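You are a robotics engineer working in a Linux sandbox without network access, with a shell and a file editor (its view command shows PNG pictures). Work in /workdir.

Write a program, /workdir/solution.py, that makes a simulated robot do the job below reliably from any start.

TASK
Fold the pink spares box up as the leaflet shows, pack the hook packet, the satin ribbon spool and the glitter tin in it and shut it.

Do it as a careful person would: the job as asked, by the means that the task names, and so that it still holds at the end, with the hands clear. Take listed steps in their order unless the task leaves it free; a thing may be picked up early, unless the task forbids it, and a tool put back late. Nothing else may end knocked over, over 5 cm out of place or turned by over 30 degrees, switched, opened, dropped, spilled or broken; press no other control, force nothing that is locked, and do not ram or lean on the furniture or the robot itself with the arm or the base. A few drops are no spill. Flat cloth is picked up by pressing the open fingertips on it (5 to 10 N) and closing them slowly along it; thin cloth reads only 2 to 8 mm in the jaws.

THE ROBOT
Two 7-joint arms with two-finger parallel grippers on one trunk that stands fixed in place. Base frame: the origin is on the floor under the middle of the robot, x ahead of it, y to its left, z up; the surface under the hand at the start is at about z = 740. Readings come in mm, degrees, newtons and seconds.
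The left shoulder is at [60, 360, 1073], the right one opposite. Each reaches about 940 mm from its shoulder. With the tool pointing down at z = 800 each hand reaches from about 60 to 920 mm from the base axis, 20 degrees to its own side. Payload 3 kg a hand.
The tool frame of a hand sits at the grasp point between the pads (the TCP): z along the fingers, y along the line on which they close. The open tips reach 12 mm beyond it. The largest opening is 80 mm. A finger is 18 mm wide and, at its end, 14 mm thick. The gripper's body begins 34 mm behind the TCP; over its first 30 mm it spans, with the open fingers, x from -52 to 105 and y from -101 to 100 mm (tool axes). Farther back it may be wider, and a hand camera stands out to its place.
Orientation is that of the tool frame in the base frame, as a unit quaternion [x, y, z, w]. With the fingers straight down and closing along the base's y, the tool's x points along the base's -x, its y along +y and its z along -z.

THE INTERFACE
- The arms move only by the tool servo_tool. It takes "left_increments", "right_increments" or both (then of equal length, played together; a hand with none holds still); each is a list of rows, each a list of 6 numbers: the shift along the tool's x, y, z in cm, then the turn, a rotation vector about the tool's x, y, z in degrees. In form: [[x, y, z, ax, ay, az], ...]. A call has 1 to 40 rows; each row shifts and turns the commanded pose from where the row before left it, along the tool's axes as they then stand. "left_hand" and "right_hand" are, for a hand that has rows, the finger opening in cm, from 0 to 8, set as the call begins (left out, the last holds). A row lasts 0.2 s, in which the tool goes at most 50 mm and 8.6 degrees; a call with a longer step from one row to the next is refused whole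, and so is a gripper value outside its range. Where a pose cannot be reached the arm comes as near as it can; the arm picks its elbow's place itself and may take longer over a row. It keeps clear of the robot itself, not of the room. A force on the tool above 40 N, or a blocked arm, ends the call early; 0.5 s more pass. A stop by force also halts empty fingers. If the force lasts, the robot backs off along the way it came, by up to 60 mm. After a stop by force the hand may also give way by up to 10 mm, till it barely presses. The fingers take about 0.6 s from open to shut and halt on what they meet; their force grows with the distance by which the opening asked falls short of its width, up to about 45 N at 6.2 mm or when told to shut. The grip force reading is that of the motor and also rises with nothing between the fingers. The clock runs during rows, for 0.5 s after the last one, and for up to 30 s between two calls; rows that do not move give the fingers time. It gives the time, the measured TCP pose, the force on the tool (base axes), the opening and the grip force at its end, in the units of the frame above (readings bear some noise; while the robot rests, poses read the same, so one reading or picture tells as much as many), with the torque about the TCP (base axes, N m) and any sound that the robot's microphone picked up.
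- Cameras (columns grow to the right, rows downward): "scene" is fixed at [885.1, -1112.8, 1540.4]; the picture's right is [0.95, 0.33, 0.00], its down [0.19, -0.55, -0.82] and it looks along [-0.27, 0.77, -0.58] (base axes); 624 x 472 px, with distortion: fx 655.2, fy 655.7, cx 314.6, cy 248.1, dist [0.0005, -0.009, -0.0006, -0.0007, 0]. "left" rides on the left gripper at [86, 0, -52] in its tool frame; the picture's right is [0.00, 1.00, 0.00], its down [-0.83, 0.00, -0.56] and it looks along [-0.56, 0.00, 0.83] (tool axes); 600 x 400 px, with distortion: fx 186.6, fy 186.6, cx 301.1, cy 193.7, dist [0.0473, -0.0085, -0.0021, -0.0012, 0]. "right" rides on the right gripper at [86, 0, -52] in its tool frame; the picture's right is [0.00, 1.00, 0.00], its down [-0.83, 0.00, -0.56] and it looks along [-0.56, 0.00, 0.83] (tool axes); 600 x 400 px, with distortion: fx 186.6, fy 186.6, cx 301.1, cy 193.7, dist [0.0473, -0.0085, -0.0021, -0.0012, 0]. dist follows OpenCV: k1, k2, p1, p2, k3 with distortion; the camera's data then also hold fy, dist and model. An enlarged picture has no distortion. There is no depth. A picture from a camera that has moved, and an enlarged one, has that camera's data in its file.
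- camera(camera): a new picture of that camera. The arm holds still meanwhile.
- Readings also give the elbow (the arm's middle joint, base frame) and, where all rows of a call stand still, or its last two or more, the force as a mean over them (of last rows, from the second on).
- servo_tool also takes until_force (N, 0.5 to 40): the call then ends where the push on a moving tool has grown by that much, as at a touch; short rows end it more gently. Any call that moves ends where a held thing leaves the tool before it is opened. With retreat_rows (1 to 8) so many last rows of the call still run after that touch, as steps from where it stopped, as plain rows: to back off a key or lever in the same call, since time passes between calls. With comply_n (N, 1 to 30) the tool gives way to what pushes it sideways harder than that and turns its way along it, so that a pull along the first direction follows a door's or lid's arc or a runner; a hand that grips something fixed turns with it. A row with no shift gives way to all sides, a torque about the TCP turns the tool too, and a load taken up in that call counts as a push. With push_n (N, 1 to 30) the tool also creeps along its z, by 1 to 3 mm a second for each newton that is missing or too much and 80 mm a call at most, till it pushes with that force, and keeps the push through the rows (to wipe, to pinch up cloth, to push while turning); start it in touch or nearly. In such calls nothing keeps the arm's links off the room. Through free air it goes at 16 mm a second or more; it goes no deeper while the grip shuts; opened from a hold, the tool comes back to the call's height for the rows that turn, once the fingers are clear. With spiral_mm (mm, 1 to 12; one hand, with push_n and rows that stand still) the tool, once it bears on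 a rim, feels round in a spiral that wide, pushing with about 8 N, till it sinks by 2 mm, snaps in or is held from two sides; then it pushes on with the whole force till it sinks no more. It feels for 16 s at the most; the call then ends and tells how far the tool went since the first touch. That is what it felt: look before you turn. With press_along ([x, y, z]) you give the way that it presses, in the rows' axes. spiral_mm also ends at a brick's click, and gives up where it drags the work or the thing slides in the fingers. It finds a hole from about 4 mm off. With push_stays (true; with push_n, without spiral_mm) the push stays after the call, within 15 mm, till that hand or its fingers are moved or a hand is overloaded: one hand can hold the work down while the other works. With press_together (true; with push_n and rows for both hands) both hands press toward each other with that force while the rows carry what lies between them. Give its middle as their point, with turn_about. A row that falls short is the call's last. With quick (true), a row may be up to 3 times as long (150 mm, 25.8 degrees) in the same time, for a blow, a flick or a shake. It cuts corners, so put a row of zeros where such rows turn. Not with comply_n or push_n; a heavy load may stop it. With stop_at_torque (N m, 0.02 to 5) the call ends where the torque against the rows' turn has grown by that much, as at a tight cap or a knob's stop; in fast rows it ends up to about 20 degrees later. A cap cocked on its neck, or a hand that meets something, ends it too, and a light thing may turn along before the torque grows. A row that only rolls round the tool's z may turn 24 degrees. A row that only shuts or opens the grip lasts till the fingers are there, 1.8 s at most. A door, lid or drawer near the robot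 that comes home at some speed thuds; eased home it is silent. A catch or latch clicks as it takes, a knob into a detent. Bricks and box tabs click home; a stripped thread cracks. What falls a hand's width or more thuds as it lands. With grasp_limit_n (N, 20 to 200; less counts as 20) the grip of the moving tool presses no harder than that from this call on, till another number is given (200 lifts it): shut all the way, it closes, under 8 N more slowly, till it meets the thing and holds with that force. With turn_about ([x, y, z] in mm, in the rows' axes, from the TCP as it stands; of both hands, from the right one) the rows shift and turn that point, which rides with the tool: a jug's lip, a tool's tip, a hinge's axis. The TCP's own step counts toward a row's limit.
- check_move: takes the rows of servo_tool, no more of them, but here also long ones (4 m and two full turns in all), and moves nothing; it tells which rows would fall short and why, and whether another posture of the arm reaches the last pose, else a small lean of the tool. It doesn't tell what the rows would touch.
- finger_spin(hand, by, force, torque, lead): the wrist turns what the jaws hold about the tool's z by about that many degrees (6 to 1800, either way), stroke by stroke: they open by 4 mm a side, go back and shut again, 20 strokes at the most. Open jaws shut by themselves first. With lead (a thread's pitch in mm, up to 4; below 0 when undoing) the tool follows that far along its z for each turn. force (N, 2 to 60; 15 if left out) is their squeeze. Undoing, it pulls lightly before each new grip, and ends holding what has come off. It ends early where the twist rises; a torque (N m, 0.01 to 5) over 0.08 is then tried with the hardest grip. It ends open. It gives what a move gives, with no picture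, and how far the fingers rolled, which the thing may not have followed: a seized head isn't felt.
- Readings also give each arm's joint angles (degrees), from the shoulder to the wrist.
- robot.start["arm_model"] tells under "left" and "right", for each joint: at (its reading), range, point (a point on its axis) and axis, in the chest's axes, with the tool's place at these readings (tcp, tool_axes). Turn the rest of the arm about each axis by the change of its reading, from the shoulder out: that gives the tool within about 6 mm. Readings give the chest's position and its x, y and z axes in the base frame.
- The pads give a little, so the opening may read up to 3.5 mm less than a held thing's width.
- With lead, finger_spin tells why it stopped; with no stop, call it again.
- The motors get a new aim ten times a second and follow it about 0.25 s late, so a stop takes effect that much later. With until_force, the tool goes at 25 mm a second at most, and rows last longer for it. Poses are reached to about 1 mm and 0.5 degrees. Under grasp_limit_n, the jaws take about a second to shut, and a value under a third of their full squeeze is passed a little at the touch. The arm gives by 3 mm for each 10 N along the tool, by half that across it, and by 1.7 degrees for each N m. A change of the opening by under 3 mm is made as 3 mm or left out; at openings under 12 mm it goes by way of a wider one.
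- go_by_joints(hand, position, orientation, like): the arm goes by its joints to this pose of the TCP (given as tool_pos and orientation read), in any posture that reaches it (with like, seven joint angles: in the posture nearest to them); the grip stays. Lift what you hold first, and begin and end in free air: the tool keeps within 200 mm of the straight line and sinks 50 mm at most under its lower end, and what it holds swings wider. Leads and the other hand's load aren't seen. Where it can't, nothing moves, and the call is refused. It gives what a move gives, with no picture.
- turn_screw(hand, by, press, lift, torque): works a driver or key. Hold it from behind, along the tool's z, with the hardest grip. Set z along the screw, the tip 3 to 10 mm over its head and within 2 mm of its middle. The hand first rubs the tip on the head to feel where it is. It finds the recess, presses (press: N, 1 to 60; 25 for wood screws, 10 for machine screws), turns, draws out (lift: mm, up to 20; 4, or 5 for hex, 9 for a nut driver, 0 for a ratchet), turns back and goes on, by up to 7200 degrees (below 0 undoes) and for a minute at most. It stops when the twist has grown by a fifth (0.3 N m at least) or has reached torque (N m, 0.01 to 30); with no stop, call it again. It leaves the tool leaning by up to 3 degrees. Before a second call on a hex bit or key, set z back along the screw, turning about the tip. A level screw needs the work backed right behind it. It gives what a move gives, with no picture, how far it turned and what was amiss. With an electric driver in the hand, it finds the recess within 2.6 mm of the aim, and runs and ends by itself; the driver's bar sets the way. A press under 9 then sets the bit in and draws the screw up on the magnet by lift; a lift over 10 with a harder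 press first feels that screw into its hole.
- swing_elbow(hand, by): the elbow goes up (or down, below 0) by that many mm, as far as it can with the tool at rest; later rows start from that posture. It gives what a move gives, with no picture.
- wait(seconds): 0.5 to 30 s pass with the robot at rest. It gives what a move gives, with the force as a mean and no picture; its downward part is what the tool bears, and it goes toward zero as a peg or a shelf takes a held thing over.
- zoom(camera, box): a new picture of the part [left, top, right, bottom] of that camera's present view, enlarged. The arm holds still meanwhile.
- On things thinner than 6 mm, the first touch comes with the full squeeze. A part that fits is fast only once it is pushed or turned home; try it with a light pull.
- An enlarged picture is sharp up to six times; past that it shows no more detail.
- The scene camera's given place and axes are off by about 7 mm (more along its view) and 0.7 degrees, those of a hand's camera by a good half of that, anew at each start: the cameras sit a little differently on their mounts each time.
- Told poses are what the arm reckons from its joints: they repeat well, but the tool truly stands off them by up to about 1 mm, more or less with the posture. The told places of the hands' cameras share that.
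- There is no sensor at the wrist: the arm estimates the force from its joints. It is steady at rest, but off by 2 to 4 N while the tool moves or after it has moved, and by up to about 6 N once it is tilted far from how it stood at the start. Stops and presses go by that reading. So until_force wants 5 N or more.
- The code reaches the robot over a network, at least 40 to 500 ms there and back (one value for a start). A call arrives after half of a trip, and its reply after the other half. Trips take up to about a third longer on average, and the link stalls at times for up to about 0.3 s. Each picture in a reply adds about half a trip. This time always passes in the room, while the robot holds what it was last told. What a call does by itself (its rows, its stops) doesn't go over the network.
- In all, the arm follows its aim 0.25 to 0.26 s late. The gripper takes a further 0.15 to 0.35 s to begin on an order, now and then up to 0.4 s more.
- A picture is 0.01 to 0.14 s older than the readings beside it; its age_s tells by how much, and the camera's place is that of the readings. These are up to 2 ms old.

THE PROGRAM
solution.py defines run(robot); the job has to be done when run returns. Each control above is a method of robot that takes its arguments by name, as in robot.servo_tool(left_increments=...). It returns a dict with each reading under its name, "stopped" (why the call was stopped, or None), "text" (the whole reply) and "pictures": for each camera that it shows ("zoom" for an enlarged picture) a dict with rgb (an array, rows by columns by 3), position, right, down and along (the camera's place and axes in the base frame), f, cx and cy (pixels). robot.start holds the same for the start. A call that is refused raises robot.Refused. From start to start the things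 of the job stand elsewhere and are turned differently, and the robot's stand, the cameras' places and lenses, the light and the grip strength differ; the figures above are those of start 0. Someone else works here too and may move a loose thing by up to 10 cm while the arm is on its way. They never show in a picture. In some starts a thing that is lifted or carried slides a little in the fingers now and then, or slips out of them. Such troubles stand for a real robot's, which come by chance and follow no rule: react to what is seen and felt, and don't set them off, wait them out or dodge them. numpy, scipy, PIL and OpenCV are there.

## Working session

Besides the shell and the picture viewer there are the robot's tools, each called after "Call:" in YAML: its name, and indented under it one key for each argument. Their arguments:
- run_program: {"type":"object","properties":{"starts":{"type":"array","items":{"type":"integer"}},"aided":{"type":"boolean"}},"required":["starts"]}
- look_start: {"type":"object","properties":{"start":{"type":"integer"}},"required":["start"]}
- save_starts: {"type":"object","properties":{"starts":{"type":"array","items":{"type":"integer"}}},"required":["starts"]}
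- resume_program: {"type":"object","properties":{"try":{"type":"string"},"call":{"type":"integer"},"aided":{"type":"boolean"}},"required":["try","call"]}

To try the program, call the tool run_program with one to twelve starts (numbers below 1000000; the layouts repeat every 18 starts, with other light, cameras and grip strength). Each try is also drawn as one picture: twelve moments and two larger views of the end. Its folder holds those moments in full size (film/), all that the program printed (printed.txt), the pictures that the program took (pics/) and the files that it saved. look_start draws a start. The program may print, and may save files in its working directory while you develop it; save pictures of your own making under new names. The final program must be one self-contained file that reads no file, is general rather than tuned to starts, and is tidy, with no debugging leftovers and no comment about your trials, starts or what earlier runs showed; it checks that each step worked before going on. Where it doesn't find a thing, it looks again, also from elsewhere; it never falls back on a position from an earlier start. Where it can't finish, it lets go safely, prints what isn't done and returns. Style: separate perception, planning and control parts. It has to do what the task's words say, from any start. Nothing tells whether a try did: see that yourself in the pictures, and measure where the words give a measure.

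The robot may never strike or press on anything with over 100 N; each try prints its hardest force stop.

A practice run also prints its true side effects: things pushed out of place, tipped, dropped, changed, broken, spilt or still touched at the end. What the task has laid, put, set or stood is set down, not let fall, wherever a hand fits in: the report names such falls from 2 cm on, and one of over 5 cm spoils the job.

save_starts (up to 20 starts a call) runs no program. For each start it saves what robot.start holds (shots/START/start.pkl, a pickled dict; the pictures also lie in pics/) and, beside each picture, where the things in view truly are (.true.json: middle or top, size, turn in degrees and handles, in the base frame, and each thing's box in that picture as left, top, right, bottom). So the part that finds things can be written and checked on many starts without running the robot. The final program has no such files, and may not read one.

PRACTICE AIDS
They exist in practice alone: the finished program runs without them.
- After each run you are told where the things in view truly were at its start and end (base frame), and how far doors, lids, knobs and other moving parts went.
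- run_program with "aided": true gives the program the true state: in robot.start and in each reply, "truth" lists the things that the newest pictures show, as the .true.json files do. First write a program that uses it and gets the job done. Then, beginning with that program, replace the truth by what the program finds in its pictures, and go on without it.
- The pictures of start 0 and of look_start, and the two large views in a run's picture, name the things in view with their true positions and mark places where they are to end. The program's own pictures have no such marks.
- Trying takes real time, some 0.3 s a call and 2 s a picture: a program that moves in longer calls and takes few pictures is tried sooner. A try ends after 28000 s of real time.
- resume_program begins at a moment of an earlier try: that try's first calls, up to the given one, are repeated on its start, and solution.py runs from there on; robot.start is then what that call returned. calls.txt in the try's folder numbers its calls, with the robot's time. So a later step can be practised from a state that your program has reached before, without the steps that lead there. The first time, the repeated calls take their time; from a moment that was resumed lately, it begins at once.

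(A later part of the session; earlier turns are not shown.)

View /workdir/dev/m.png

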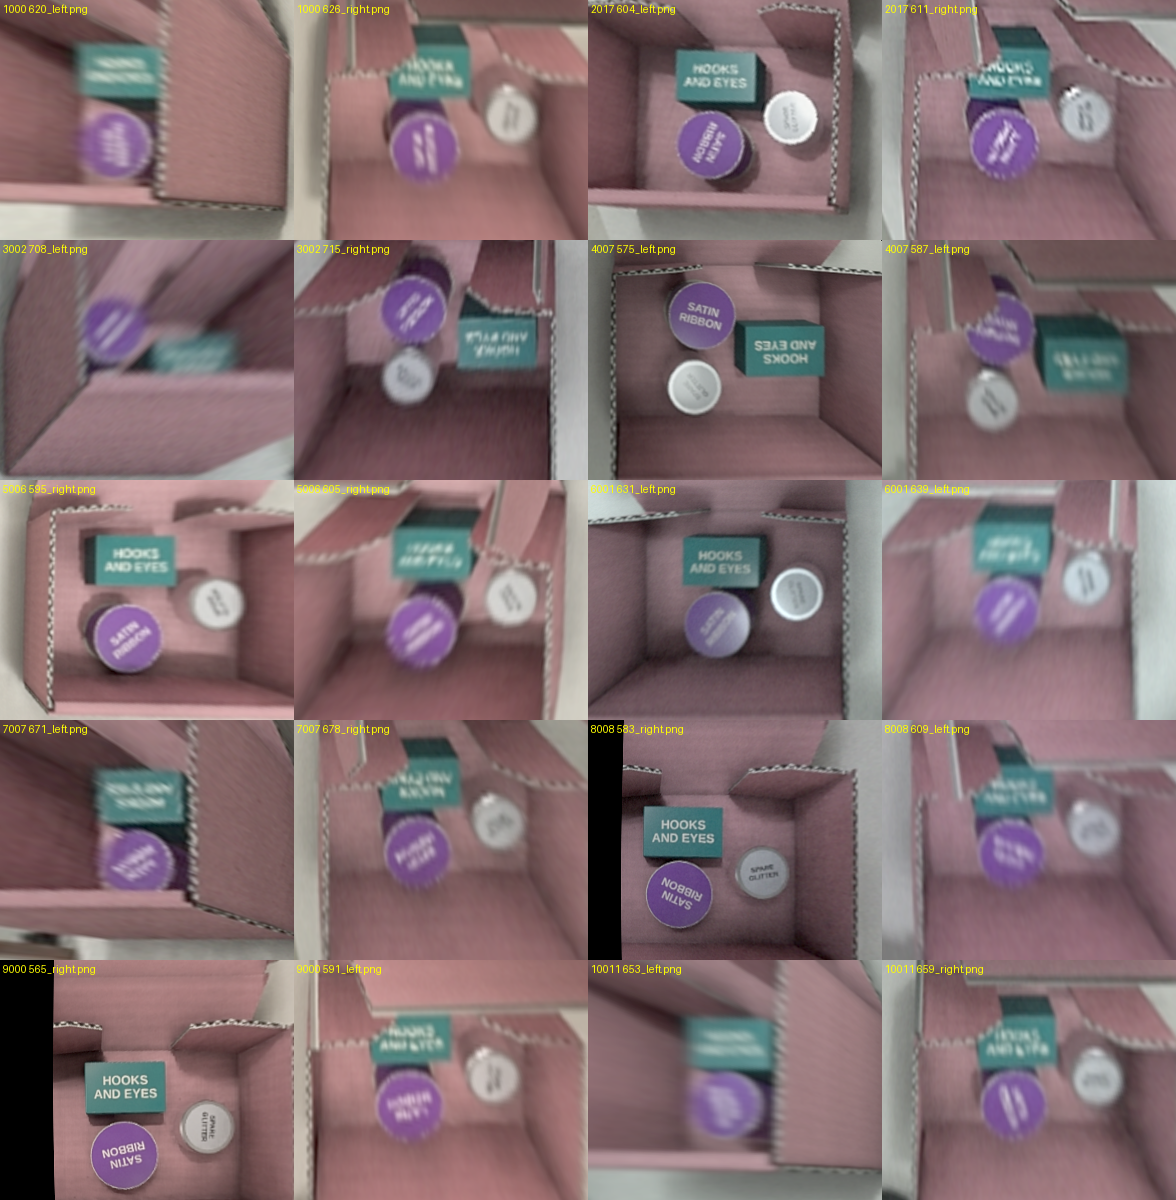

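View /workdir/runs/078_start6001/film.png

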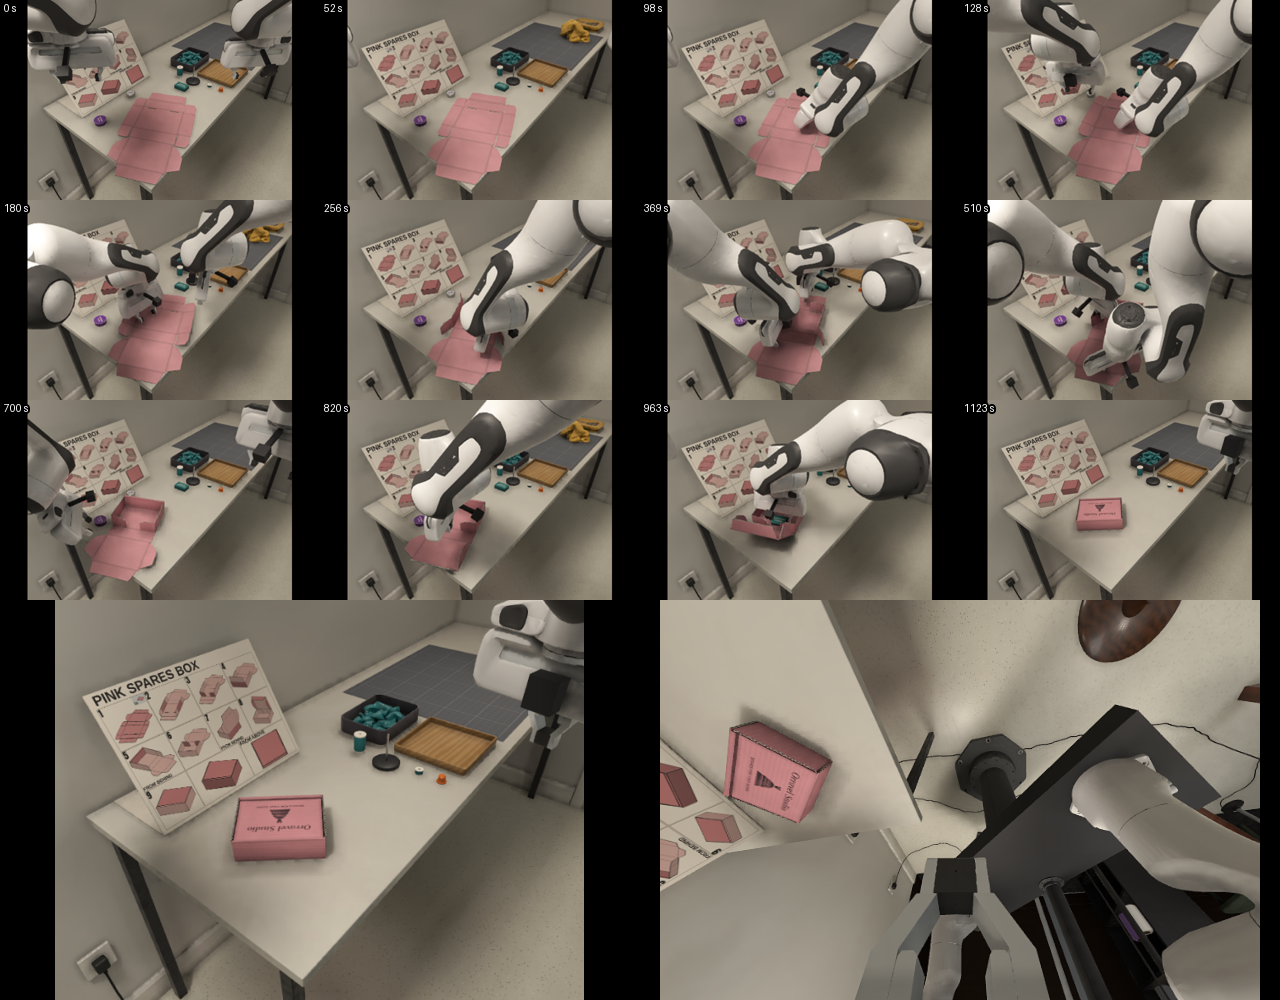

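Call:
run_program:
  starts: [18004,36006,54008,72009,90012,108013,126015,144017,162014,180007]

```text
start 18004: the program ran to its end; ended at 1118 s after 562 calls; force stops 5, the hardest at 40 N; side effects: none; picture: runs/079_start18004/film.png
truly, at the start (base frame, mm): pink spares box middle [534.0, -218.0, 741.0], turned 30.0 degrees; hook packet middle [748.0, -220.0, 749.0], turned -77.0 degrees; pink spares box inside top [533.0, -217.0, 743.0], turned 30.0 degrees; satin ribbon spool middle [588.0, -6.0, 749.0], turned 124.0 degrees; glitter tin middle [697.0, -106.0, 749.0], turned -22.0 degrees; pink spares box left side middle [437.0, -275.0, 741.0], turned to -0.0 degrees (shut 90.0, open 0.0); pink spares box left front ear middle [484.0, -355.0, 741.0], turned to -0.0 degrees (shut 90.0, open 0.0); pink spares box right lid wing middle [529.0, -10.0, 741.0], turned to 0.0 degrees (shut 90.0, open 0.0); pink spares box lid flap middle [402.0, 8.0, 741.0], turned to -0.0 degrees (shut 90.0, open 0.0); pink spares box left back ear middle [391.0, -195.0, 741.0], turned to 0.0 degrees (shut 90.0, open 0.0); pink spares box front wall middle [580.0, -298.0, 741.0], turned to -0.0 degrees (shut 90.0, open 0.0); pink spares box lid middle [444.0, -63.0, 741.0], turned to -0.0 degrees (shut 90.0, open 0.0); pink spares box wall top middle [595.0, -323.0, 741.0], turned to -0.0 degrees (shut 90.0, open 0.0); pink spares box back wall middle [487.0, -139.0, 741.0], turned to -0.0 degrees (shut 90.0, open 0.0); pink spares box inner wall middle [609.0, -348.0, 741.0], turned to -0.0 degrees (shut 90.0, open 0.0); pink spares box right back ear middle [584.0, -83.0, 741.0], turned to 0.0 degrees (shut 90.0, open 0.0)
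truly, at the end (base frame, mm): pink spares box inside top [525.0, -213.0, 743.0], turned 28.0 degrees; pink spares box wall top middle [556.0, -271.0, 793.0], turned to 87.3 degrees (shut 90.0, open 0.0); pink spares box left lid wing middle [452.0, -250.0, 773.0], turned to 90.0 degrees (shut 90.0, open 0.0); pink spares box lid middle [523.0, -209.0, 792.0], turned to 93.1 degrees (shut 90.0, open 0.0); pink spares box left side middle [450.0, -256.0, 767.0], turned to 89.4 degrees (shut 90.0, open 0.0); pink spares box lid flap middle [552.0, -264.0, 770.0], turned to 86.6 degrees (shut 90.0, open 0.0); pink spares box inner wall middle [555.0, -268.0, 768.0], turned to 91.9 degrees (shut 90.0, open 0.0); pink spares box front wall middle [558.0, -274.0, 767.0], turned to 89.4 degrees (shut 90.0, open 0.0); pink spares box back wall middle [494.0, -155.0, 767.0], turned to 87.5 degrees (shut 90.0, open 0.0); pink spares box right lid wing middle [596.0, -172.0, 773.0], turned to 90.3 degrees (shut 90.0, open 0.0); pink spares box right side middle [603.0, -174.0, 767.0], turned to 89.5 degrees (shut 90.0, open 0.0)
truly, parts that move: pink spares box left side turns from 90 (shut) to 0 (open) degrees: -0 at the start, -0 to 156.1 on the way, 89.4 at the end; pink spares box left front ear turns from 90 (shut) to 0 (open) degrees: -0 at the start, -55.1 to 146.9 on the way, 89.6 at the end; pink spares box right lid wing turns from 90 (shut) to 0 (open) degrees: 0 at the start, 0 to 156.1 on the way, 90.3 at the end; pink spares box lid flap turns from 90 (shut) to 0 (open) degrees: -0 at the start, -0 to 101.4 on the way, 86.6 at the end; pink spares box left back ear turns from 90 (shut) to 0 (open) degrees: 0 at the start, -62.8 to 145.9 on the way, 89.4 at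 the end; pink spares box front wall turns from 90 (shut) to 0 (open) degrees: -0 at the start, -0.2 to 90.6 on the way, 89.4 at the end; pink spares box lid turns from 90 (shut) to 0 (open) degrees: -0 at the start, -0.1 to 93.1 on the way, 93.1 at the end; pink spares box wall top turns from 90 (shut) to 0 (open) degrees: -0 at the start, -0 to 92.7 on the way, 87.3 at the end

start 36006: the program ran to its end; ended at 1100 s after 609 calls; force stops 1, the hardest at 40 N; side effects: none; picture: runs/079_start36006/film.png
truly, at the start (base frame, mm): pink spares box middle [585.0, -196.0, 741.0], turned 70.0 degrees; hook packet middle [818.0, -153.0, 749.0], turned -144.0 degrees; pink spares box inside top [583.0, -195.0, 743.0], turned 70.0 degrees; satin ribbon spool middle [575.0, 57.0, 749.0], turned -163.0 degrees; glitter tin middle [711.0, -16.0, 749.0], turned 64.0 degrees; box leaflet middle [810.0, 82.0, 873.0], turned -45.0 degrees; pink spares box left side middle [546.0, -301.0, 741.0], turned to -0.0 degrees (shut 90.0, open 0.0); pink spares box left front ear middle [633.0, -333.0, 741.0], turned to -0.0 degrees (shut 90.0, open 0.0); orange reel cap middle [700.0, -439.0, 749.0], turned 45.0 degrees; pink spares box left back ear middle [460.0, -269.0, 741.0], turned to 0.0 degrees (shut 90.0, open 0.0); teal bobbin middle [742.0, -396.0, 746.0], turned 45.0 degrees; pink spares box front wall middle [672.0, -228.0, 741.0], turned to -0.0 degrees (shut 90.0, open 0.0); pink spares box right back ear middle [538.0, -59.0, 741.0], turned to 0.0 degrees (shut 90.0, open 0.0); pink spares box wall top middle [699.0, -238.0, 741.0], turned to -0.0 degrees (shut 90.0, open 0.0); pink spares box right side middle [624.0, -90.0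, 741.0], turned to -0.0 degrees (shut 90.0, open 0.0); pink spares box inner wall middle [725.0, -248.0, 741.0], turned to -0.0 degrees (shut 90.0, open 0.0)
truly, at the end (base frame, mm): pink spares box middle [600.0, -148.0, 741.0], turned 63.0 degrees; pink spares box inside top [599.0, -147.0, 743.0], turned 63.0 degrees; pink spares box left lid wing middle [559.0, -219.0, 774.0], turned to 89.3 degrees (shut 90.0, open 0.0); pink spares box left side middle [561.0, -225.0, 767.0], turned to 89.2 degrees (shut 90.0, open 0.0); pink spares box lid middle [594.0, -145.0, 793.0], turned to 91.8 degrees (shut 90.0, open 0.0); pink spares box back wall middle [540.0, -117.0, 767.0], turned to 87.4 degrees (shut 90.0, open 0.0); pink spares box wall top middle [657.0, -177.0, 793.0], turned to 85.7 degrees (shut 90.0, open 0.0); pink spares box lid flap middle [649.0, -173.0, 773.0], turned to 87.8 degrees (shut 90.0, open 0.0); pink spares box inner wall middle [654.0, -175.0, 768.0], turned to 93.5 degrees (shut 90.0, open 0.0); pink spares box front wall middle [660.0, -178.0, 767.0], turned to 89.4 degrees (shut 90.0, open 0.0); pink spares box right back ear middle [570.0, -67.0, 767.0], turned to 89.4 degrees (shut 90.0, open 0.0); pink spares box right lid wing middle [634.0, -73.0, 774.0], turned to 89.4 degrees (shut 90.0, open 0.0); pink spares box right front ear middle [683.0, -126.0, 767.0], turned to 89.6 degrees (shut 90.0, open 0.0); pink spares box right side middle [640.0, -71.0, 767.0], turned to 89.2 degrees (shut 90.0, open 0.0); orange reel cap middle [700.0, -439.0, 749.0], turned 45.0 degrees
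truly, parts that move: pink spares box left side turns from 90 (shut) to 0 (open) degrees: -0 at the start, -0 to 156.5 on the way, 89.2 at the end; pink spares box left front ear turns from 90 (shut) to 0 (open) degrees: -0 at the start, -55.7 to 146.7 on the way, 89.6 at the end; pink spares box left back ear turns from 90 (shut) to 0 (open) degrees: 0 at the start, -64.2 to 145.7 on the way, 89.4 at the end; pink spares box front wall turns from 90 (shut) to 0 (open) degrees: -0 at the start, -0.1 to 90.6 on the way, 89.4 at the end; pink spares box right back ear turns from 90 (shut) to 0 (open) degrees: 0 at the start, -55.8 to 140.7 on the way, 89.4 at the end; pink spares box wall top turns from 90 (shut) to 0 (open) degrees: -0 at the start, -0 to 93.5 on the way, 85.7 at the end; pink spares box right side turns from 90 (shut) to 0 (open) degrees: -0 at the start, -0 to 156 on the way, 89.2 at the end; pink spares box inner wall turns from 90 (shut) to 0 (open) degrees: -0 at the start, -0 to 137.7 on the way, 93.5 at the end

start 54008: the program ran to its end; ended at 1187 s after 625 calls; force stops 1, the hardest at 40 N; side effects: none; picture: runs/079_start54008/film.png
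truly, at the start (base frame, mm): pink spares box middle [607.0, -263.0, 741.0], turned 60.0 degrees; hook packet middle [849.0, -236.0, 749.0], turned -31.0 degrees; pink spares box inside top [605.0, -263.0, 743.0], turned 60.0 degrees; satin ribbon spool middle [697.0, -89.0, 749.0], turned 65.0 degrees; glitter tin middle [767.0, -152.0, 749.0], turned -45.0 degrees; pink spares box left side middle [550.0, -360.0, 741.0], turned to -0.0 degrees (shut 90.0, open 0.0); box leaflet middle [799.0, 17.0, 873.0], turned -44.0 degrees; pink spares box left front ear middle [630.0, -407.0, 741.0], turned to -0.0 degrees (shut 90.0, open 0.0); pink spares box left back ear middle [471.0, -313.0, 741.0], turned to 0.0 degrees (shut 90.0, open 0.0); pink spares box right lid wing middle [501.0, -84.0, 741.0], turned to 0.0 degrees (shut 90.0, open 0.0); pink spares box front wall middle [686.0, -310.0, 741.0], turned to -0.0 degrees (shut 90.0, open 0.0); pink spares box right back ear middle [584.0, -120.0, 741.0], turned to 0.0 degrees (shut 90.0, open 0.0); pink spares box back wall middle [527.0, -217.0, 741.0], turned to -0.0 degrees (shut 90.0, open 0.0); pink spares box wall top middle [711.0, -325.0, 741.0], turned to -0.0 degrees (shut 90.0, open 0.0); pink spares box inner wall middle [736.0, -339.0, 741.0], turned to -0.0 degrees (shut 90.0, open 0.0); pink spares box left lid wing middle [398.0, -258.0, 741.0], turned to 0.0 degrees (shut 90.0, open 0.0)
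truly, at the end (base frame, mm): pink spares box middle [607.0, -167.0, 741.0], turned 59.0 degrees; pink spares box inside top [605.0, -166.0, 743.0], turned 59.0 degrees; pink spares box left lid wing middle [561.0, -234.0, 773.0], turned to 90.1 degrees (shut 90.0, open 0.0); pink spares box left side middle [562.0, -241.0, 767.0], turned to 89.4 degrees (shut 90.0, open 0.0); pink spares box lid middle [601.0, -163.0, 792.0], turned to 93.2 degrees (shut 90.0, open 0.0); pink spares box back wall middle [549.0, -132.0, 767.0], turned to 87.6 degrees (shut 90.0, open 0.0); pink spares box wall top middle [661.0, -200.0, 793.0], turned to 86.1 degrees (shut 90.0, open 0.0); pink spares box lid flap middle [654.0, -195.0, 770.0], turned to 86.5 degrees (shut 90.0, open 0.0); pink spares box inner wall middle [658.0, -198.0, 768.0], turned to 93.1 degrees (shut 90.0, open 0.0); pink spares box front wall middle [664.0, -201.0, 767.0], turned to 89.4 degrees (shut 90.0, open 0.0); pink spares box right back ear middle [583.0, -84.0, 767.0], turned to 89.4 degrees (shut 90.0, open 0.0); pink spares box right lid wing middle [646.0, -94.0, 773.0], turned to 90.6 degrees (shut 90.0, open 0.0); pink spares box right front ear middle [691.0, -150.0, 767.0], turned to 89.6 degrees (shut 90.0, open 0.0); pink spares box right side middle [652.0, -92.0, 767.0], turned to 89.4 degrees (shut 90.0, open 0.0)
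truly, parts that move: pink spares box left side turns from 90 (shut) to 0 (open) degrees: -0 at the start, -0 to 156.4 on the way, 89.4 at the end; pink spares box left front ear turns from 90 (shut) to 0 (open) degrees: -0 at the start, -56.9 to 146.6 on the way, 89.6 at the end; pink spares box left back ear turns from 90 (shut) to 0 (open) degrees: 0 at the start, -58.2 to 145.2 on the way, 89.4 at the end; pink spares box right lid wing turns from 90 (shut) to 0 (open) degrees: 0 at the start, 0 to 156.9 on the way, 90.6 at the end; pink spares box front wall turns from 90 (shut) to 0 (open) degrees: -0 at the start, -0.2 to 90.6 on the way, 89.4 at the end; pink spares box right back ear turns from 90 (shut) to 0 (open) degrees: 0 at the start, -53.9 to 141.4 on the way, 89.4 at the end; pink spares box back wall turns from 90 (shut) to 0 (open) degrees: -0 at the start, -3.3 to 87.6 on the way, 87.6 at the end; pink spares box wall top turns from 90 (shut) to 0 (open) degrees: -0 at the start, -0.1 to 94.4 on the way, 86.1 at the end

start 72009: the program ran to its end; ended at 991 s after 560 calls; force stops 2, the hardest at 40 N; side effects: none; picture: runs/079_start72009/film.png
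truly, at the start (base frame, mm): pink spares box middle [591.0, -152.0, 741.0], turned 17.0 degrees; hook packet middle [757.0, -5.0, 749.0], turned -58.0 degrees; pink spares box inside top [590.0, -151.0, 743.0], turned 17.0 degrees; satin ribbon spool middle [854.0, -123.0, 749.0], turned 97.0 degrees; glitter tin middle [707.0, 52.0, 749.0], turned 39.0 degrees; pink spares box left front ear middle [511.0, -274.0, 741.0], turned to -0.0 degrees (shut 90.0, open 0.0); pink spares box right lid wing middle [633.0, 52.0, 741.0], turned to 0.0 degrees (shut 90.0, open 0.0); pink spares box wall top middle [627.0, -268.0, 741.0], turned to -0.0 degrees (shut 90.0, open 0.0); pink spares box inner wall middle [635.0, -295.0, 741.0], turned to -0.0 degrees (shut 90.0, open 0.0); pink spares box front wall middle [618.0, -241.0, 741.0], turned to -0.0 degrees (shut 90.0, open 0.0); pink spares box lid flap middle [513.0, 97.0, 741.0], turned to -0.0 degrees (shut 90.0, open 0.0); pink spares box lid middle [538.0, 19.0, 741.0], turned to -0.0 degrees (shut 90.0, open 0.0); box leaflet middle [865.0, 102.0, 873.0], turned -45.0 degrees; pink spares box left side middle [484.0, -186.0, 741.0], turned to -0.0 degrees (shut 90.0, open 0.0); pink spares box right back ear middle [670.0, -32.0, 741.0], turned to 0.0 degrees (shut 90.0, open 0.0); pink spares box back wall middle [563.0, -64.0, 741.0], turned to -0.0 degrees (shut 90.0, open 0.0)
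truly, at the end (base frame, mm): pink spares box middle [582.0, -149.0, 741.0], turned 15.0 degrees; pink spares box inside top [582.0, -147.0, 743.0], turned 15.0 degrees; pink spares box left front ear middle [543.0, -225.0, 767.0], turned to 89.6 degrees (shut 90.0, open 0.0); pink spares box wall top middle [599.0, -210.0, 793.0], turned to 87.0 degrees (shut 90.0, open 0.0); pink spares box left lid wing middle [502.0, -166.0, 774.0], turned to 89.0 degrees (shut 90.0, open 0.0); pink spares box left side middle [498.0, -172.0, 767.0], turned to 89.2 degrees (shut 90.0, open 0.0); pink spares box lid middle [580.0, -142.0, 793.0], turned to 92.3 degrees (shut 90.0, open 0.0); pink spares box lid flap middle [597.0, -202.0, 772.0], turned to 87.4 degrees (shut 90.0, open 0.0); pink spares box front wall middle [600.0, -213.0, 767.0], turned to 89.4 degrees (shut 90.0, open 0.0); pink spares box inner wall middle [598.0, -207.0, 768.0], turned to 92.1 degrees (shut 90.0, open 0.0); pink spares box left back ear middle [509.0, -103.0, 767.0], turned to 89.4 degrees (shut 90.0, open 0.0); pink spares box back wall middle [565.0, -84.0, 767.0], turned to 87.5 degrees (shut 90.0, open 0.0); pink spares box right lid wing middle [660.0, -124.0, 774.0], turned to 89.4 degrees (shut 90.0, open 0.0); pink spares box right side middle [666.0, -126.0, 767.0], turned to 89.2 degrees (shut 90.0, open 0.0)
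truly, parts that move: pink spares box left front ear turns from 90 (shut) to 0 (open) degrees: -0 at the start, -56.6 to 146.4 on the way, 89.6 at the end; pink spares box right lid wing turns from 90 (shut) to 0 (open) degrees: 0 at the start, 0 to 156.2 on the way, 89.4 at the end; pink spares box wall top turns from 90 (shut) to 0 (open) degrees: -0 at the start, -0.6 to 90.9 on the way, 87 at the end; pink spares box inner wall turns from 90 (shut) to 0 (open) degrees: -0 at the start, -0 to 140.1 on the way, 92.1 at the end; pink spares box front wall turns from 90 (shut) to 0 (open) degrees: -0 at the start, -0.2 to 90.5 on the way, 89.4 at the end; pink spares box lid flap turns from 90 (shut) to 0 (open) degrees: -0 at the start, -0.1 to 105.2 on the way, 87.4 at the end; pink spares box lid turns from 90 (shut) to 0 (open) degrees: -0 at the start, -0.1 to 92.3 on the way, 92.3 at the end; pink spares box left side turns from 90 (shut) to 0 (open) degrees: -0 at the start, -0.1 to 156.2 on the way, 89.2 at the end

start 90012: the program ran to its end; ended at 1113 s after 621 calls; force stops 2, the hardest at 40 N; side effects: none; picture: runs/079_start90012/film.png
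truly, at the start (base frame, mm): pink spares box middle [577.0, -263.0, 741.0], turned 79.0 degrees; hook packet middle [820.0, -224.0, 749.0], turned 51.0 degrees; pink spares box inside top [575.0, -263.0, 743.0], turned 79.0 degrees; satin ribbon spool middle [582.0, -18.0, 749.0], turned -137.0 degrees; glitter tin middle [704.0, -90.0, 749.0], turned -34.0 degrees; pink spares box left back ear middle [464.0, -354.0, 741.0], turned to 0.0 degrees (shut 90.0, open 0.0); pink spares box left lid wing middle [378.0, -326.0, 741.0], turned to 0.0 degrees (shut 90.0, open 0.0); box leaflet middle [805.0, 17.0, 873.0], turned -46.0 degrees; pink spares box left side middle [554.0, -373.0, 741.0], turned to -0.0 degrees (shut 90.0, open 0.0); pink spares box lid middle [401.0, -227.0, 741.0], turned to -0.0 degrees (shut 90.0, open 0.0); pink spares box back wall middle [486.0, -245.0, 741.0], turned to -0.0 degrees (shut 90.0, open 0.0); pink spares box lid flap middle [320.0, -211.0, 741.0], turned to 0.0 degrees (shut 90.0, open 0.0); pink spares box left front ear middle [645.0, -391.0, 741.0], turned to -0.0 degrees (shut 90.0, open 0.0); pink spares box right lid wing middle [418.0, -128.0, 741.0], turned to 0.0 degrees (shut 90.0, open 0.0); pink spares box right back ear middle [509.0, -135.0, 741.0], turned to 0.0 degrees (shut 90.0, open 0.0); pink spares box front wall middle [667.0, -281.0, 741.0], turned to -0.0 degrees (shut 90.0, open 0.0)
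truly, at the end (base frame, mm): pink spares box middle [597.0, -171.0, 741.0], turned 69.0 degrees; pink spares box inside top [595.0, -170.0, 743.0], turned 69.0 degrees; pink spares box left lid wing middle [563.0, -246.0, 774.0], turned to 89.8 degrees (shut 90.0, open 0.0); pink spares box left side middle [565.0, -252.0, 767.0], turned to 89.2 degrees (shut 90.0, open 0.0); pink spares box lid middle [590.0, -168.0, 793.0], turned to 91.9 degrees (shut 90.0, open 0.0); pink spares box back wall middle [534.0, -146.0, 767.0], turned to 87.4 degrees (shut 90.0, open 0.0); pink spares box wall top middle [656.0, -194.0, 793.0], turned to 87.0 degrees (shut 90.0, open 0.0); pink spares box lid flap middle [648.0, -191.0, 773.0], turned to 87.7 degrees (shut 90.0, open 0.0); pink spares box inner wall middle [653.0, -193.0, 768.0], turned to 92.2 degrees (shut 90.0, open 0.0); pink spares box right back ear middle [559.0, -94.0, 767.0], turned to 89.4 degrees (shut 90.0, open 0.0); pink spares box front wall middle [659.0, -196.0, 767.0], turned to 89.4 degrees (shut 90.0, open 0.0); pink spares box right lid wing middle [623.0, -93.0, 774.0], turned to 89.5 degrees (shut 90.0, open 0.0); pink spares box right side middle [629.0, -90.0, 767.0], turned to 89.2 degrees (shut 90.0, open 0.0); pink spares box right front ear middle [677.0, -141.0, 767.0], turned to 89.6 degrees (shut 90.0, open 0.0)
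truly, parts that move: pink spares box left back ear turns from 90 (shut) to 0 (open) degrees: 0 at the start, -63.1 to 142.8 on the way, 89.4 at the end; pink spares box left lid wing turns from 90 (shut) to 0 (open) degrees: 0 at the start, 0 to 155.6 on the way, 89.8 at the end; pink spares box left side turns from 90 (shut) to 0 (open) degrees: -0 at the start, -0 to 156.2 on the way, 89.2 at the end; pink spares box lid turns from 90 (shut) to 0 (open) degrees: -0 at the start, -0.1 to 91.9 on the way, 91.9 at the end; pink spares box back wall turns from 90 (shut) to 0 (open) degrees: -0 at the start, -2.3 to 87.4 on the way, 87.4 at the end; pink spares box lid flap turns from 90 (shut) to 0 (open) degrees: 0 at the start, 0 to 103.2 on the way, 87.7 at the end; pink spares box left front ear turns from 90 (shut) to 0 (open) degrees: -0 at the start, -55.4 to 146 on the way, 89.6 at the end; pink spares box right lid wing turns from 90 (shut) to 0 (open) degrees: 0 at the start, 0 to 155.1 on the way, 89.5 at the end

start 108013: the program ran to its end; ended at 1148 s after 594 calls; force stops 1, the hardest at 40 N; side effects: none; picture: runs/079_start108013/film.png
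truly, at the start (base frame, mm): pink spares box middle [622.0, -192.0, 741.0], turned 51.0 degrees; hook packet middle [785.0, -80.0, 749.0], turned -70.0 degrees; pink spares box inside top [621.0, -191.0, 743.0], turned 51.0 degrees; satin ribbon spool middle [731.0, 1.0, 749.0], turned -166.0 degrees; glitter tin middle [866.0, -118.0, 749.0], turned 18.0 degrees; pink spares box left front ear middle [622.0, -337.0, 741.0], turned to -0.0 degrees (shut 90.0, open 0.0); pink spares box left side middle [551.0, -279.0, 741.0], turned to -0.0 degrees (shut 90.0, open 0.0); orange reel cap middle [771.0, -438.0, 749.0], turned 45.0 degrees; pink spares box front wall middle [693.0, -251.0, 741.0], turned to -0.0 degrees (shut 90.0, open 0.0); pink spares box wall top middle [716.0, -269.0, 741.0], turned to -0.0 degrees (shut 90.0, open 0.0); pink spares box left back ear middle [480.0, -220.0, 741.0], turned to 0.0 degrees (shut 90.0, open 0.0); pink spares box inner wall middle [738.0, -287.0, 741.0], turned to -0.0 degrees (shut 90.0, open 0.0); pink spares box right lid wing middle [546.0, 2.0, 741.0], turned to 0.0 degrees (shut 90.0, open 0.0); box leaflet middle [865.0, 102.0, 873.0], turned -45.0 degrees; teal bobbin middle [813.0, -396.0, 746.0], turned 45.0 degrees; pink spares box right back ear middle [622.0, -47.0, 741.0], turned to 0.0 degrees (shut 90.0, open 0.0)
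truly, at the end (base frame, mm): pink spares box inside top [671.0, -43.0, 743.0], turned 44.0 degrees; pink spares box left lid wing middle [610.0, -98.0, 773.0], turned to 89.4 degrees (shut 90.0, open 0.0); pink spares box left side middle [610.0, -104.0, 767.0], turned to 89.7 degrees (shut 90.0, open 0.0); pink spares box left front ear middle [675.0, -130.0, 767.0], turned to 89.6 degrees (shut 90.0, open 0.0); pink spares box left back ear middle [586.0, -39.0, 767.0], turned to 89.4 degrees (shut 90.0, open 0.0)
truly, parts that move: pink spares box left front ear turns from 90 (shut) to 0 (open) degrees: -0 at the start, -57.2 to 146.4 on the way, 89.6 at the end; pink spares box left side turns from 90 (shut) to 0 (open) degrees: -0 at the start, -0 to 156.4 on the way, 89.7 at the end; pink spares box front wall turns from 90 (shut) to 0 (open) degrees: -0 at the start, -0.1 to 90.6 on the way, 89.4 at the end; pink spares box wall top turns from 90 (shut) to 0 (open) degrees: -0 at the start, -0 to 94 on the way, 87.3 at the end; pink spares box left back ear turns from 90 (shut) to 0 (open) degrees: 0 at the start, -57.9 to 146.2 on the way, 89.4 at the end; pink spares box inner wall turns from 90 (shut) to 0 (open) degrees: -0 at the start, -0 to 137 on the way, 91.9 at the end; pink spares box right lid wing turns from 90 (shut) to 0 (open) degrees: 0 at the start, 0 to 156.4 on the way, 89.8 at the end; pink spares box right back ear turns from 90 (shut) to 0 (open) degrees: 0 at the start, -54.4 to 142.8 on the way, 89.5 at the end

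start 126015: the program ran to its end; ended at 1055 s after 594 calls; force stops 0; side effects: none; picture: runs/079_start126015/film.png
truly, at the start (base frame, mm): pink spares box middle [591.0, -201.0, 741.0], turned 70.0 degrees; hook packet middle [794.0, -109.0, 749.0], turned -37.0 degrees; pink spares box inside top [590.0, -200.0, 743.0], turned 70.0 degrees; satin ribbon spool middle [623.0, 26.0, 749.0], turned 12.0 degrees; glitter tin middle [697.0, -11.0, 749.0], turned -34.0 degrees; pink spares box left side middle [553.0, -306.0, 741.0], turned to -0.0 degrees (shut 90.0, open 0.0); pink spares box left back ear middle [467.0, -275.0, 741.0], turned to 0.0 degrees (shut 90.0, open 0.0); pink spares box left front ear middle [640.0, -337.0, 741.0], turned to -0.0 degrees (shut 90.0, open 0.0); pink spares box left lid wing middle [386.0, -234.0, 741.0], turned to 0.0 degrees (shut 90.0, open 0.0); pink spares box back wall middle [505.0, -169.0, 741.0], turned to -0.0 degrees (shut 90.0, open 0.0); pink spares box front wall middle [678.0, -232.0, 741.0], turned to -0.0 degrees (shut 90.0, open 0.0); orange reel cap middle [700.0, -438.0, 749.0], turned 45.0 degrees; pink spares box lid middle [423.0, -140.0, 741.0], turned to -0.0 degrees (shut 90.0, open 0.0); pink spares box wall top middle [705.0, -242.0, 741.0], turned to -0.0 degrees (shut 90.0, open 0.0); teal bobbin middle [742.0, -396.0, 746.0], turned 45.0 degrees; pink spares box inner wall middle [732.0, -251.0, 741.0], turned to -0.0 degrees (shut 90.0, open 0.0)
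truly, at the end (base frame, mm): pink spares box middle [580.0, -207.0, 741.0], turned 67.0 degrees; pink spares box left lid wing middle [543.0, -281.0, 773.0], turned to 89.0 degrees (shut 90.0, open 0.0); pink spares box left side middle [545.0, -286.0, 767.0], turned to 89.3 degrees (shut 90.0, open 0.0); pink spares box lid middle [573.0, -204.0, 792.0], turned to 92.6 degrees (shut 90.0, open 0.0); pink spares box back wall middle [517.0, -180.0, 767.0], turned to 87.5 degrees (shut 90.0, open 0.0); pink spares box wall top middle [638.0, -232.0, 793.0], turned to 86.4 degrees (shut 90.0, open 0.0); pink spares box lid flap middle [630.0, -229.0, 771.0], turned to 87.1 degrees (shut 90.0, open 0.0); pink spares box right back ear middle [544.0, -128.0, 767.0], turned to 89.4 degrees (shut 90.0, open 0.0); pink spares box inner wall middle [634.0, -230.0, 768.0], turned to 92.8 degrees (shut 90.0, open 0.0); pink spares box front wall middle [641.0, -233.0, 767.0], turned to 89.4 degrees (shut 90.0, open 0.0); pink spares box right lid wing middle [608.0, -130.0, 773.0], turned to 89.8 degrees (shut 90.0, open 0.0); pink spares box right side middle [614.0, -127.0, 767.0], turned to 89.5 degrees (shut 90.0, open 0.0); orange reel cap middle [700.0, -438.0, 749.0], turned 45.0 degrees
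truly, parts that move: pink spares box left side turns from 90 (shut) to 0 (open) degrees: -0 at the start, -0 to 156.2 on the way, 89.3 at the end; pink spares box left back ear turns from 90 (shut) to 0 (open) degrees: 0 at the start, -63.1 to 145.4 on the way, 89.5 at the end; pink spares box left front ear turns from 90 (shut) to 0 (open) degrees: -0 at the start, -55.5 to 146.7 on the way, 89.6 at the end; pink spares box left lid wing turns from 90 (shut) to 0 (open) degrees: 0 at the start, 0 to 154.3 on the way, 89 at the end; pink spares box back wall turns from 90 (shut) to 0 (open) degrees: -0 at the start, -3.3 to 87.5 on the way, 87.5 at the end; pink spares box front wall turns from 90 (shut) to 0 (open) degrees: -0 at the start, -0.2 to 90.6 on the way, 89.4 at the end; pink spares box lid turns from 90 (shut) to 0 (open) degrees: -0 at the start, -0.6 to 92.6 on the way, 92.6 at the end; pink spares box wall top turns from 90 (shut) to 0 (open) degrees: -0 at the start, -0 to 92.4 on the way, 86.4 at the end

start 144017: the program ran to its end; ended at 1059 s after 544 calls; force stops 1, the hardest at 40 N; side effects: none; picture: runs/079_start144017/film.png
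truly, at the start (base frame, mm): pink spares box middle [614.0, -117.0, 741.0], turned 25.0 degrees; hook packet middle [867.0, -83.0, 749.0], turned -98.0 degrees; pink spares box inside top [614.0, -116.0, 743.0], turned 25.0 degrees; satin ribbon spool middle [664.0, 166.0, 749.0], turned -25.0 degrees; glitter tin middle [777.0, 10.0, 749.0], turned -103.0 degrees; pink spares box left front ear middle [552.0, -249.0, 741.0], turned to -0.0 degrees (shut 90.0, open 0.0); pink spares box left side middle [513.0, -165.0, 741.0], turned to -0.0 degrees (shut 90.0, open 0.0); pink spares box front wall middle [654.0, -201.0, 741.0], turned to -0.0 degrees (shut 90.0, open 0.0); pink spares box wall top middle [666.0, -227.0, 741.0], turned to -0.0 degrees (shut 90.0, open 0.0); pink spares box left back ear middle [474.0, -82.0, 741.0], turned to 0.0 degrees (shut 90.0, open 0.0); pink spares box inner wall middle [678.0, -253.0, 741.0], turned to -0.0 degrees (shut 90.0, open 0.0); pink spares box back wall middle [575.0, -34.0, 741.0], turned to -0.0 degrees (shut 90.0, open 0.0); pink spares box lid flap middle [503.0, 119.0, 741.0], turned to 0.0 degrees (shut 90.0, open 0.0); pink spares box right front ear middle [755.0, -153.0, 741.0], turned to -0.0 degrees (shut 90.0, open 0.0); pink spares box right lid wing middle [628.0, 91.0, 741.0], turned to 0.0 degrees (shut 90.0, open 0.0); pink spares box right side middle [716.0, -70.0, 741.0], turned to -0.0 degrees (shut 90.0, open 0.0)
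truly, at the end (base frame, mm): pink spares box middle [609.0, -119.0, 741.0], turned 22.0 degrees; pink spares box inside top [609.0, -118.0, 743.0], turned 22.0 degrees; pink spares box left lid wing middle [531.0, -147.0, 773.0], turned to 89.2 degrees (shut 90.0, open 0.0); pink spares box left front ear middle [580.0, -200.0, 767.0], turned to 89.6 degrees (shut 90.0, open 0.0); pink spares box left side middle [529.0, -153.0, 767.0], turned to 89.3 degrees (shut 90.0, open 0.0); pink spares box wall top middle [633.0, -178.0, 793.0], turned to 86.4 degrees (shut 90.0, open 0.0); pink spares box lid middle [606.0, -113.0, 792.0], turned to 92.7 degrees (shut 90.0, open 0.0); pink spares box lid flap middle [630.0, -170.0, 771.0], turned to 87.0 degrees (shut 90.0, open 0.0); pink spares box front wall middle [635.0, -181.0, 767.0], turned to 89.4 degrees (shut 90.0, open 0.0); pink spares box inner wall middle [632.0, -175.0, 768.0], turned to 92.8 degrees (shut 90.0, open 0.0); pink spares box left back ear middle [531.0, -83.0, 767.0], turned to 89.5 degrees (shut 90.0, open 0.0); pink spares box back wall middle [583.0, -57.0, 767.0], turned to 87.5 degrees (shut 90.0, open 0.0)
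truly, parts that move: pink spares box left front ear turns from 90 (shut) to 0 (open) degrees: -0 at the start, -56.1 to 146.8 on the way, 89.6 at the end; pink spares box left side turns from 90 (shut) to 0 (open) degrees: -0 at the start, -0.1 to 156.2 on the way, 89.3 at the end; pink spares box front wall turns from 90 (shut) to 0 (open) degrees: -0 at the start, -0.1 to 90.6 on the way, 89.4 at the end; pink spares box wall top turns from 90 (shut) to 0 (open) degrees: -0 at the start, -0.5 to 92.6 on the way, 86.4 at the end; pink spares box left back ear turns from 90 (shut) to 0 (open) degrees: 0 at the start, -58.2 to 145.2 on the way, 89.5 at the end; pink spares box inner wall turns from 90 (shut) to 0 (open) degrees: -0 at the start, -0 to 138 on the way, 92.8 at the end; pink spares box back wall turns from 90 (shut) to 0 (open) degrees: -0 at the start, -4.9 to 88.5 on the way, 87.5 at the end; pink spares box lid flap turns from 90 (shut) to 0 (open) degrees: 0 at the start, 0 to 103.9 on the way, 87 at the end

start 162014: the program ran to its end; ended at 1163 s after 597 calls; force stops 0; side effects: none; picture: runs/079_start162014/film.png
truly, at the start (base frame, mm): pink spares box middle [461.0, -176.0, 741.0], turned -146.0 degrees; hook packet middle [780.0, -233.0, 749.0], turned 151.0 degrees; pink spares box inside top [462.0, -177.0, 743.0], turned -146.0 degrees; satin ribbon spool middle [636.0, -33.0, 749.0], turned 144.0 degrees; glitter tin middle [749.0, -149.0, 749.0], turned -91.0 degrees; box leaflet middle [816.0, 8.0, 873.0], turned -47.0 degrees; pink spares box right lid wing middle [480.0, -384.0, 741.0], turned to 0.0 degrees (shut 90.0, open 0.0); pink spares box right back ear middle [420.0, -315.0, 741.0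], turned to 0.0 degrees (shut 90.0, open 0.0); pink spares box lid middle [562.0, -324.0, 741.0], turned to -0.0 degrees (shut 90.0, open 0.0); pink spares box lid flap middle [608.0, -393.0, 741.0], turned to 0.0 degrees (shut 90.0, open 0.0); pink spares box back wall middle [513.0, -252.0, 741.0], turned to -0.0 degrees (shut 90.0, open 0.0); orange reel cap middle [665.0, -474.0, 749.0], turned 45.0 degrees; pink spares box right side middle [368.0, -239.0, 741.0], turned to -0.0 degrees (shut 90.0, open 0.0); teal bobbin middle [707.0, -431.0, 746.0], turned 45.0 degrees; pink spares box left lid wing middle [647.0, -270.0, 741.0], turned to 0.0 degrees (shut 90.0, open 0.0); pink spares box left back ear middle [605.0, -189.0, 741.0], turned to 0.0 degrees (shut 90.0, open 0.0)
truly, at the end (base frame, mm): pink spares box middle [479.0, -121.0, 741.0], turned -147.0 degrees; pink spares box right lid wing middle [412.0, -169.0, 774.0], turned to 90.2 degrees (shut 90.0, open 0.0); pink spares box lid middle [482.0, -127.0, 793.0], turned to 91.9 degrees (shut 90.0, open 0.0); pink spares box right side middle [405.0, -168.0, 767.0], turned to 89.2 degrees (shut 90.0, open 0.0); pink spares box back wall middle [515.0, -178.0, 767.0], turned to 87.5 degrees (shut 90.0, open 0.0); pink spares box wall top middle [444.0, -68.0, 793.0], turned to 86.0 degrees (shut 90.0, open 0.0); pink spares box lid flap middle [449.0, -75.0, 773.0], turned to 87.7 degrees (shut 90.0, open 0.0); pink spares box inner wall middle [446.0, -71.0, 768.0], turned to 93.2 degrees (shut 90.0, open 0.0); pink spares box front wall middle [443.0, -65.0, 767.0], turned to 89.4 degrees (shut 90.0, open 0.0); pink spares box left lid wing middle [550.0, -80.0, 774.0], turned to 89.0 degrees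 (shut 90.0, open 0.0); pink spares box left side middle [552.0, -75.0, 767.0], turned to 89.2 degrees (shut 90.0, open 0.0); pink spares box left front ear middle [493.0, -37.0, 767.0], turned to 89.6 degrees (shut 90.0, open 0.0); orange reel cap middle [665.0, -474.0, 749.0], turned 45.0 degrees
truly, parts that move: pink spares box right lid wing turns from 90 (shut) to 0 (open) degrees: 0 at the start, 0 to 156.4 on the way, 90.2 at the end; pink spares box right back ear turns from 90 (shut) to 0 (open) degrees: 0 at the start, -60.5 to 142.8 on the way, 89.4 at the end; pink spares box lid turns from 90 (shut) to 0 (open) degrees: -0 at the start, -0.2 to 91.9 on the way, 91.9 at the end; pink spares box lid flap turns from 90 (shut) to 0 (open) degrees: 0 at the start, 0 to 102.9 on the way, 87.7 at the end; pink spares box back wall turns from 90 (shut) to 0 (open) degrees: -0 at the start, -5.4 to 87.8 on the way, 87.5 at the end; pink spares box right side turns from 90 (shut) to 0 (open) degrees: -0 at the start, -0 to 155.4 on the way, 89.2 at the end; pink spares box left lid wing turns from 90 (shut) to 0 (open) degrees: 0 at the start, 0 to 153.5 on the way, 89 at the end; pink spares box left back ear turns from 90 (shut) to 0 (open) degrees: 0 at the start, -57.1 to 146.2 on the way, 89.4 at the end

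start 180007: the program ran to its end; ended at 1246 s after 596 calls; force stops 0; side effects: none; picture: runs/079_start180007/film.png
truly, at the start (base frame, mm): pink spares box middle [673.0, -58.0, 741.0], turned 69.0 degrees; hook packet middle [886.0, -188.0, 749.0], turned -133.0 degrees; pink spares box inside top [671.0, -58.0, 743.0], turned 69.0 degrees; satin ribbon spool middle [686.0, 176.0, 749.0], turned 22.0 degrees; glitter tin middle [856.0, 55.0, 749.0], turned -77.0 degrees; pink spares box left back ear middle [547.0, -130.0, 741.0], turned to 0.0 degrees (shut 90.0, open 0.0); pink spares box left side middle [633.0, -163.0, 741.0], turned to -0.0 degrees (shut 90.0, open 0.0); pink spares box left lid wing middle [467.0, -87.0, 741.0], turned to 0.0 degrees (shut 90.0, open 0.0); pink spares box left front ear middle [719.0, -196.0, 741.0], turned to -0.0 degrees (shut 90.0, open 0.0); pink spares box right lid wing middle [539.0, 102.0, 741.0], turned to 0.0 degrees (shut 90.0, open 0.0); pink spares box back wall middle [587.0, -25.0, 741.0], turned to -0.0 degrees (shut 90.0, open 0.0); pink spares box right back ear middle [628.0, 79.0, 741.0], turned to 0.0 degrees (shut 90.0, open 0.0); pink spares box lid middle [506.0, 6.0, 741.0], turned to 0.0 degrees (shut 90.0, open 0.0); pink spares box front wall middle [759.0, -92.0, 741.0], turned to -0.0 degrees (shut 90.0, open 0.0); orange reel cap middle [841.0, -368.0, 749.0], turned 45.0 degrees; pink spares box wall top middle [786.0, -102.0, 741.0], turned to -0.0 degrees (shut 90.0, open 0.0)
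truly, at the end (base frame, mm): pink spares box middle [638.0, -10.0, 741.0], turned 68.0 degrees; pink spares box left lid wing middle [603.0, -85.0, 774.0], turned to 89.2 degrees (shut 90.0, open 0.0); pink spares box left side middle [606.0, -91.0, 767.0], turned to 89.2 degrees (shut 90.0, open 0.0)
truly, parts that move: pink spares box left back ear turns from 90 (shut) to 0 (open) degrees: 0 at the start, -63.6 to 146.4 on the way, 89.4 at the end; pink spares box left side turns from 90 (shut) to 0 (open) degrees: -0 at the start, -0 to 156.3 on the way, 89.2 at the end; pink spares box left lid wing turns from 90 (shut) to 0 (open) degrees: 0 at the start, 0 to 153.9 on the way, 89.2 at the end; pink spares box left front ear turns from 90 (shut) to 0 (open) degrees: -0 at the start, -55.2 to 146.7 on the way, 89.6 at the end; pink spares box right lid wing turns from 90 (shut) to 0 (open) degrees: 0 at the start, 0 to 155.7 on the way, 90.2 at the end; pink spares box back wall turns from 90 (shut) to 0 (open) degrees: -0 at the start, -4.2 to 87.3 on the way, 87.3 at the end; pink spares box right back ear turns from 90 (shut) to 0 (open) degrees: 0 at the start, -56.1 to 146.5 on the way, 89.4 at the end; pink spares box lid turns from 90 (shut) to 0 (open) degrees: 0 at the start, -0.7 to 92.3 on the way, 92.3 at the end
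```

```bash
cd /workdir; cmp solution.py dev/final_078.py && echo same; for d in runs/079_start*; do echo "== $d: $(wc -c < $d/printed.txt) bytes"; cat $d/printed.txt; done; cd dev && python3 inside.py 079 18004:525:-213:28 36006:600:-148:63 54008:607:-167:59 72009:582:-149:15 90012:597:-171:69 108013:671:-43:44 126015:580:-207:67 144017:609:-119:22 162014:479:-121:-147 180007:638:-10:68; ls -la m.png
```

```text
same
== runs/079_start108013: 0 bytes
== runs/079_start126015: 0 bytes
== runs/079_start144017: 0 bytes
== runs/079_start162014: 0 bytes
== runs/079_start180007: 0 bytes
== runs/079_start18004: 0 bytes
== runs/079_start36006: 0 bytes
== runs/079_start54008: 0 bytes
== runs/079_start72009: 0 bytes
== runs/079_start90012: 0 bytes
-rw-r--r-- 1 agent agent 1535735 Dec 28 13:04 m.png
```

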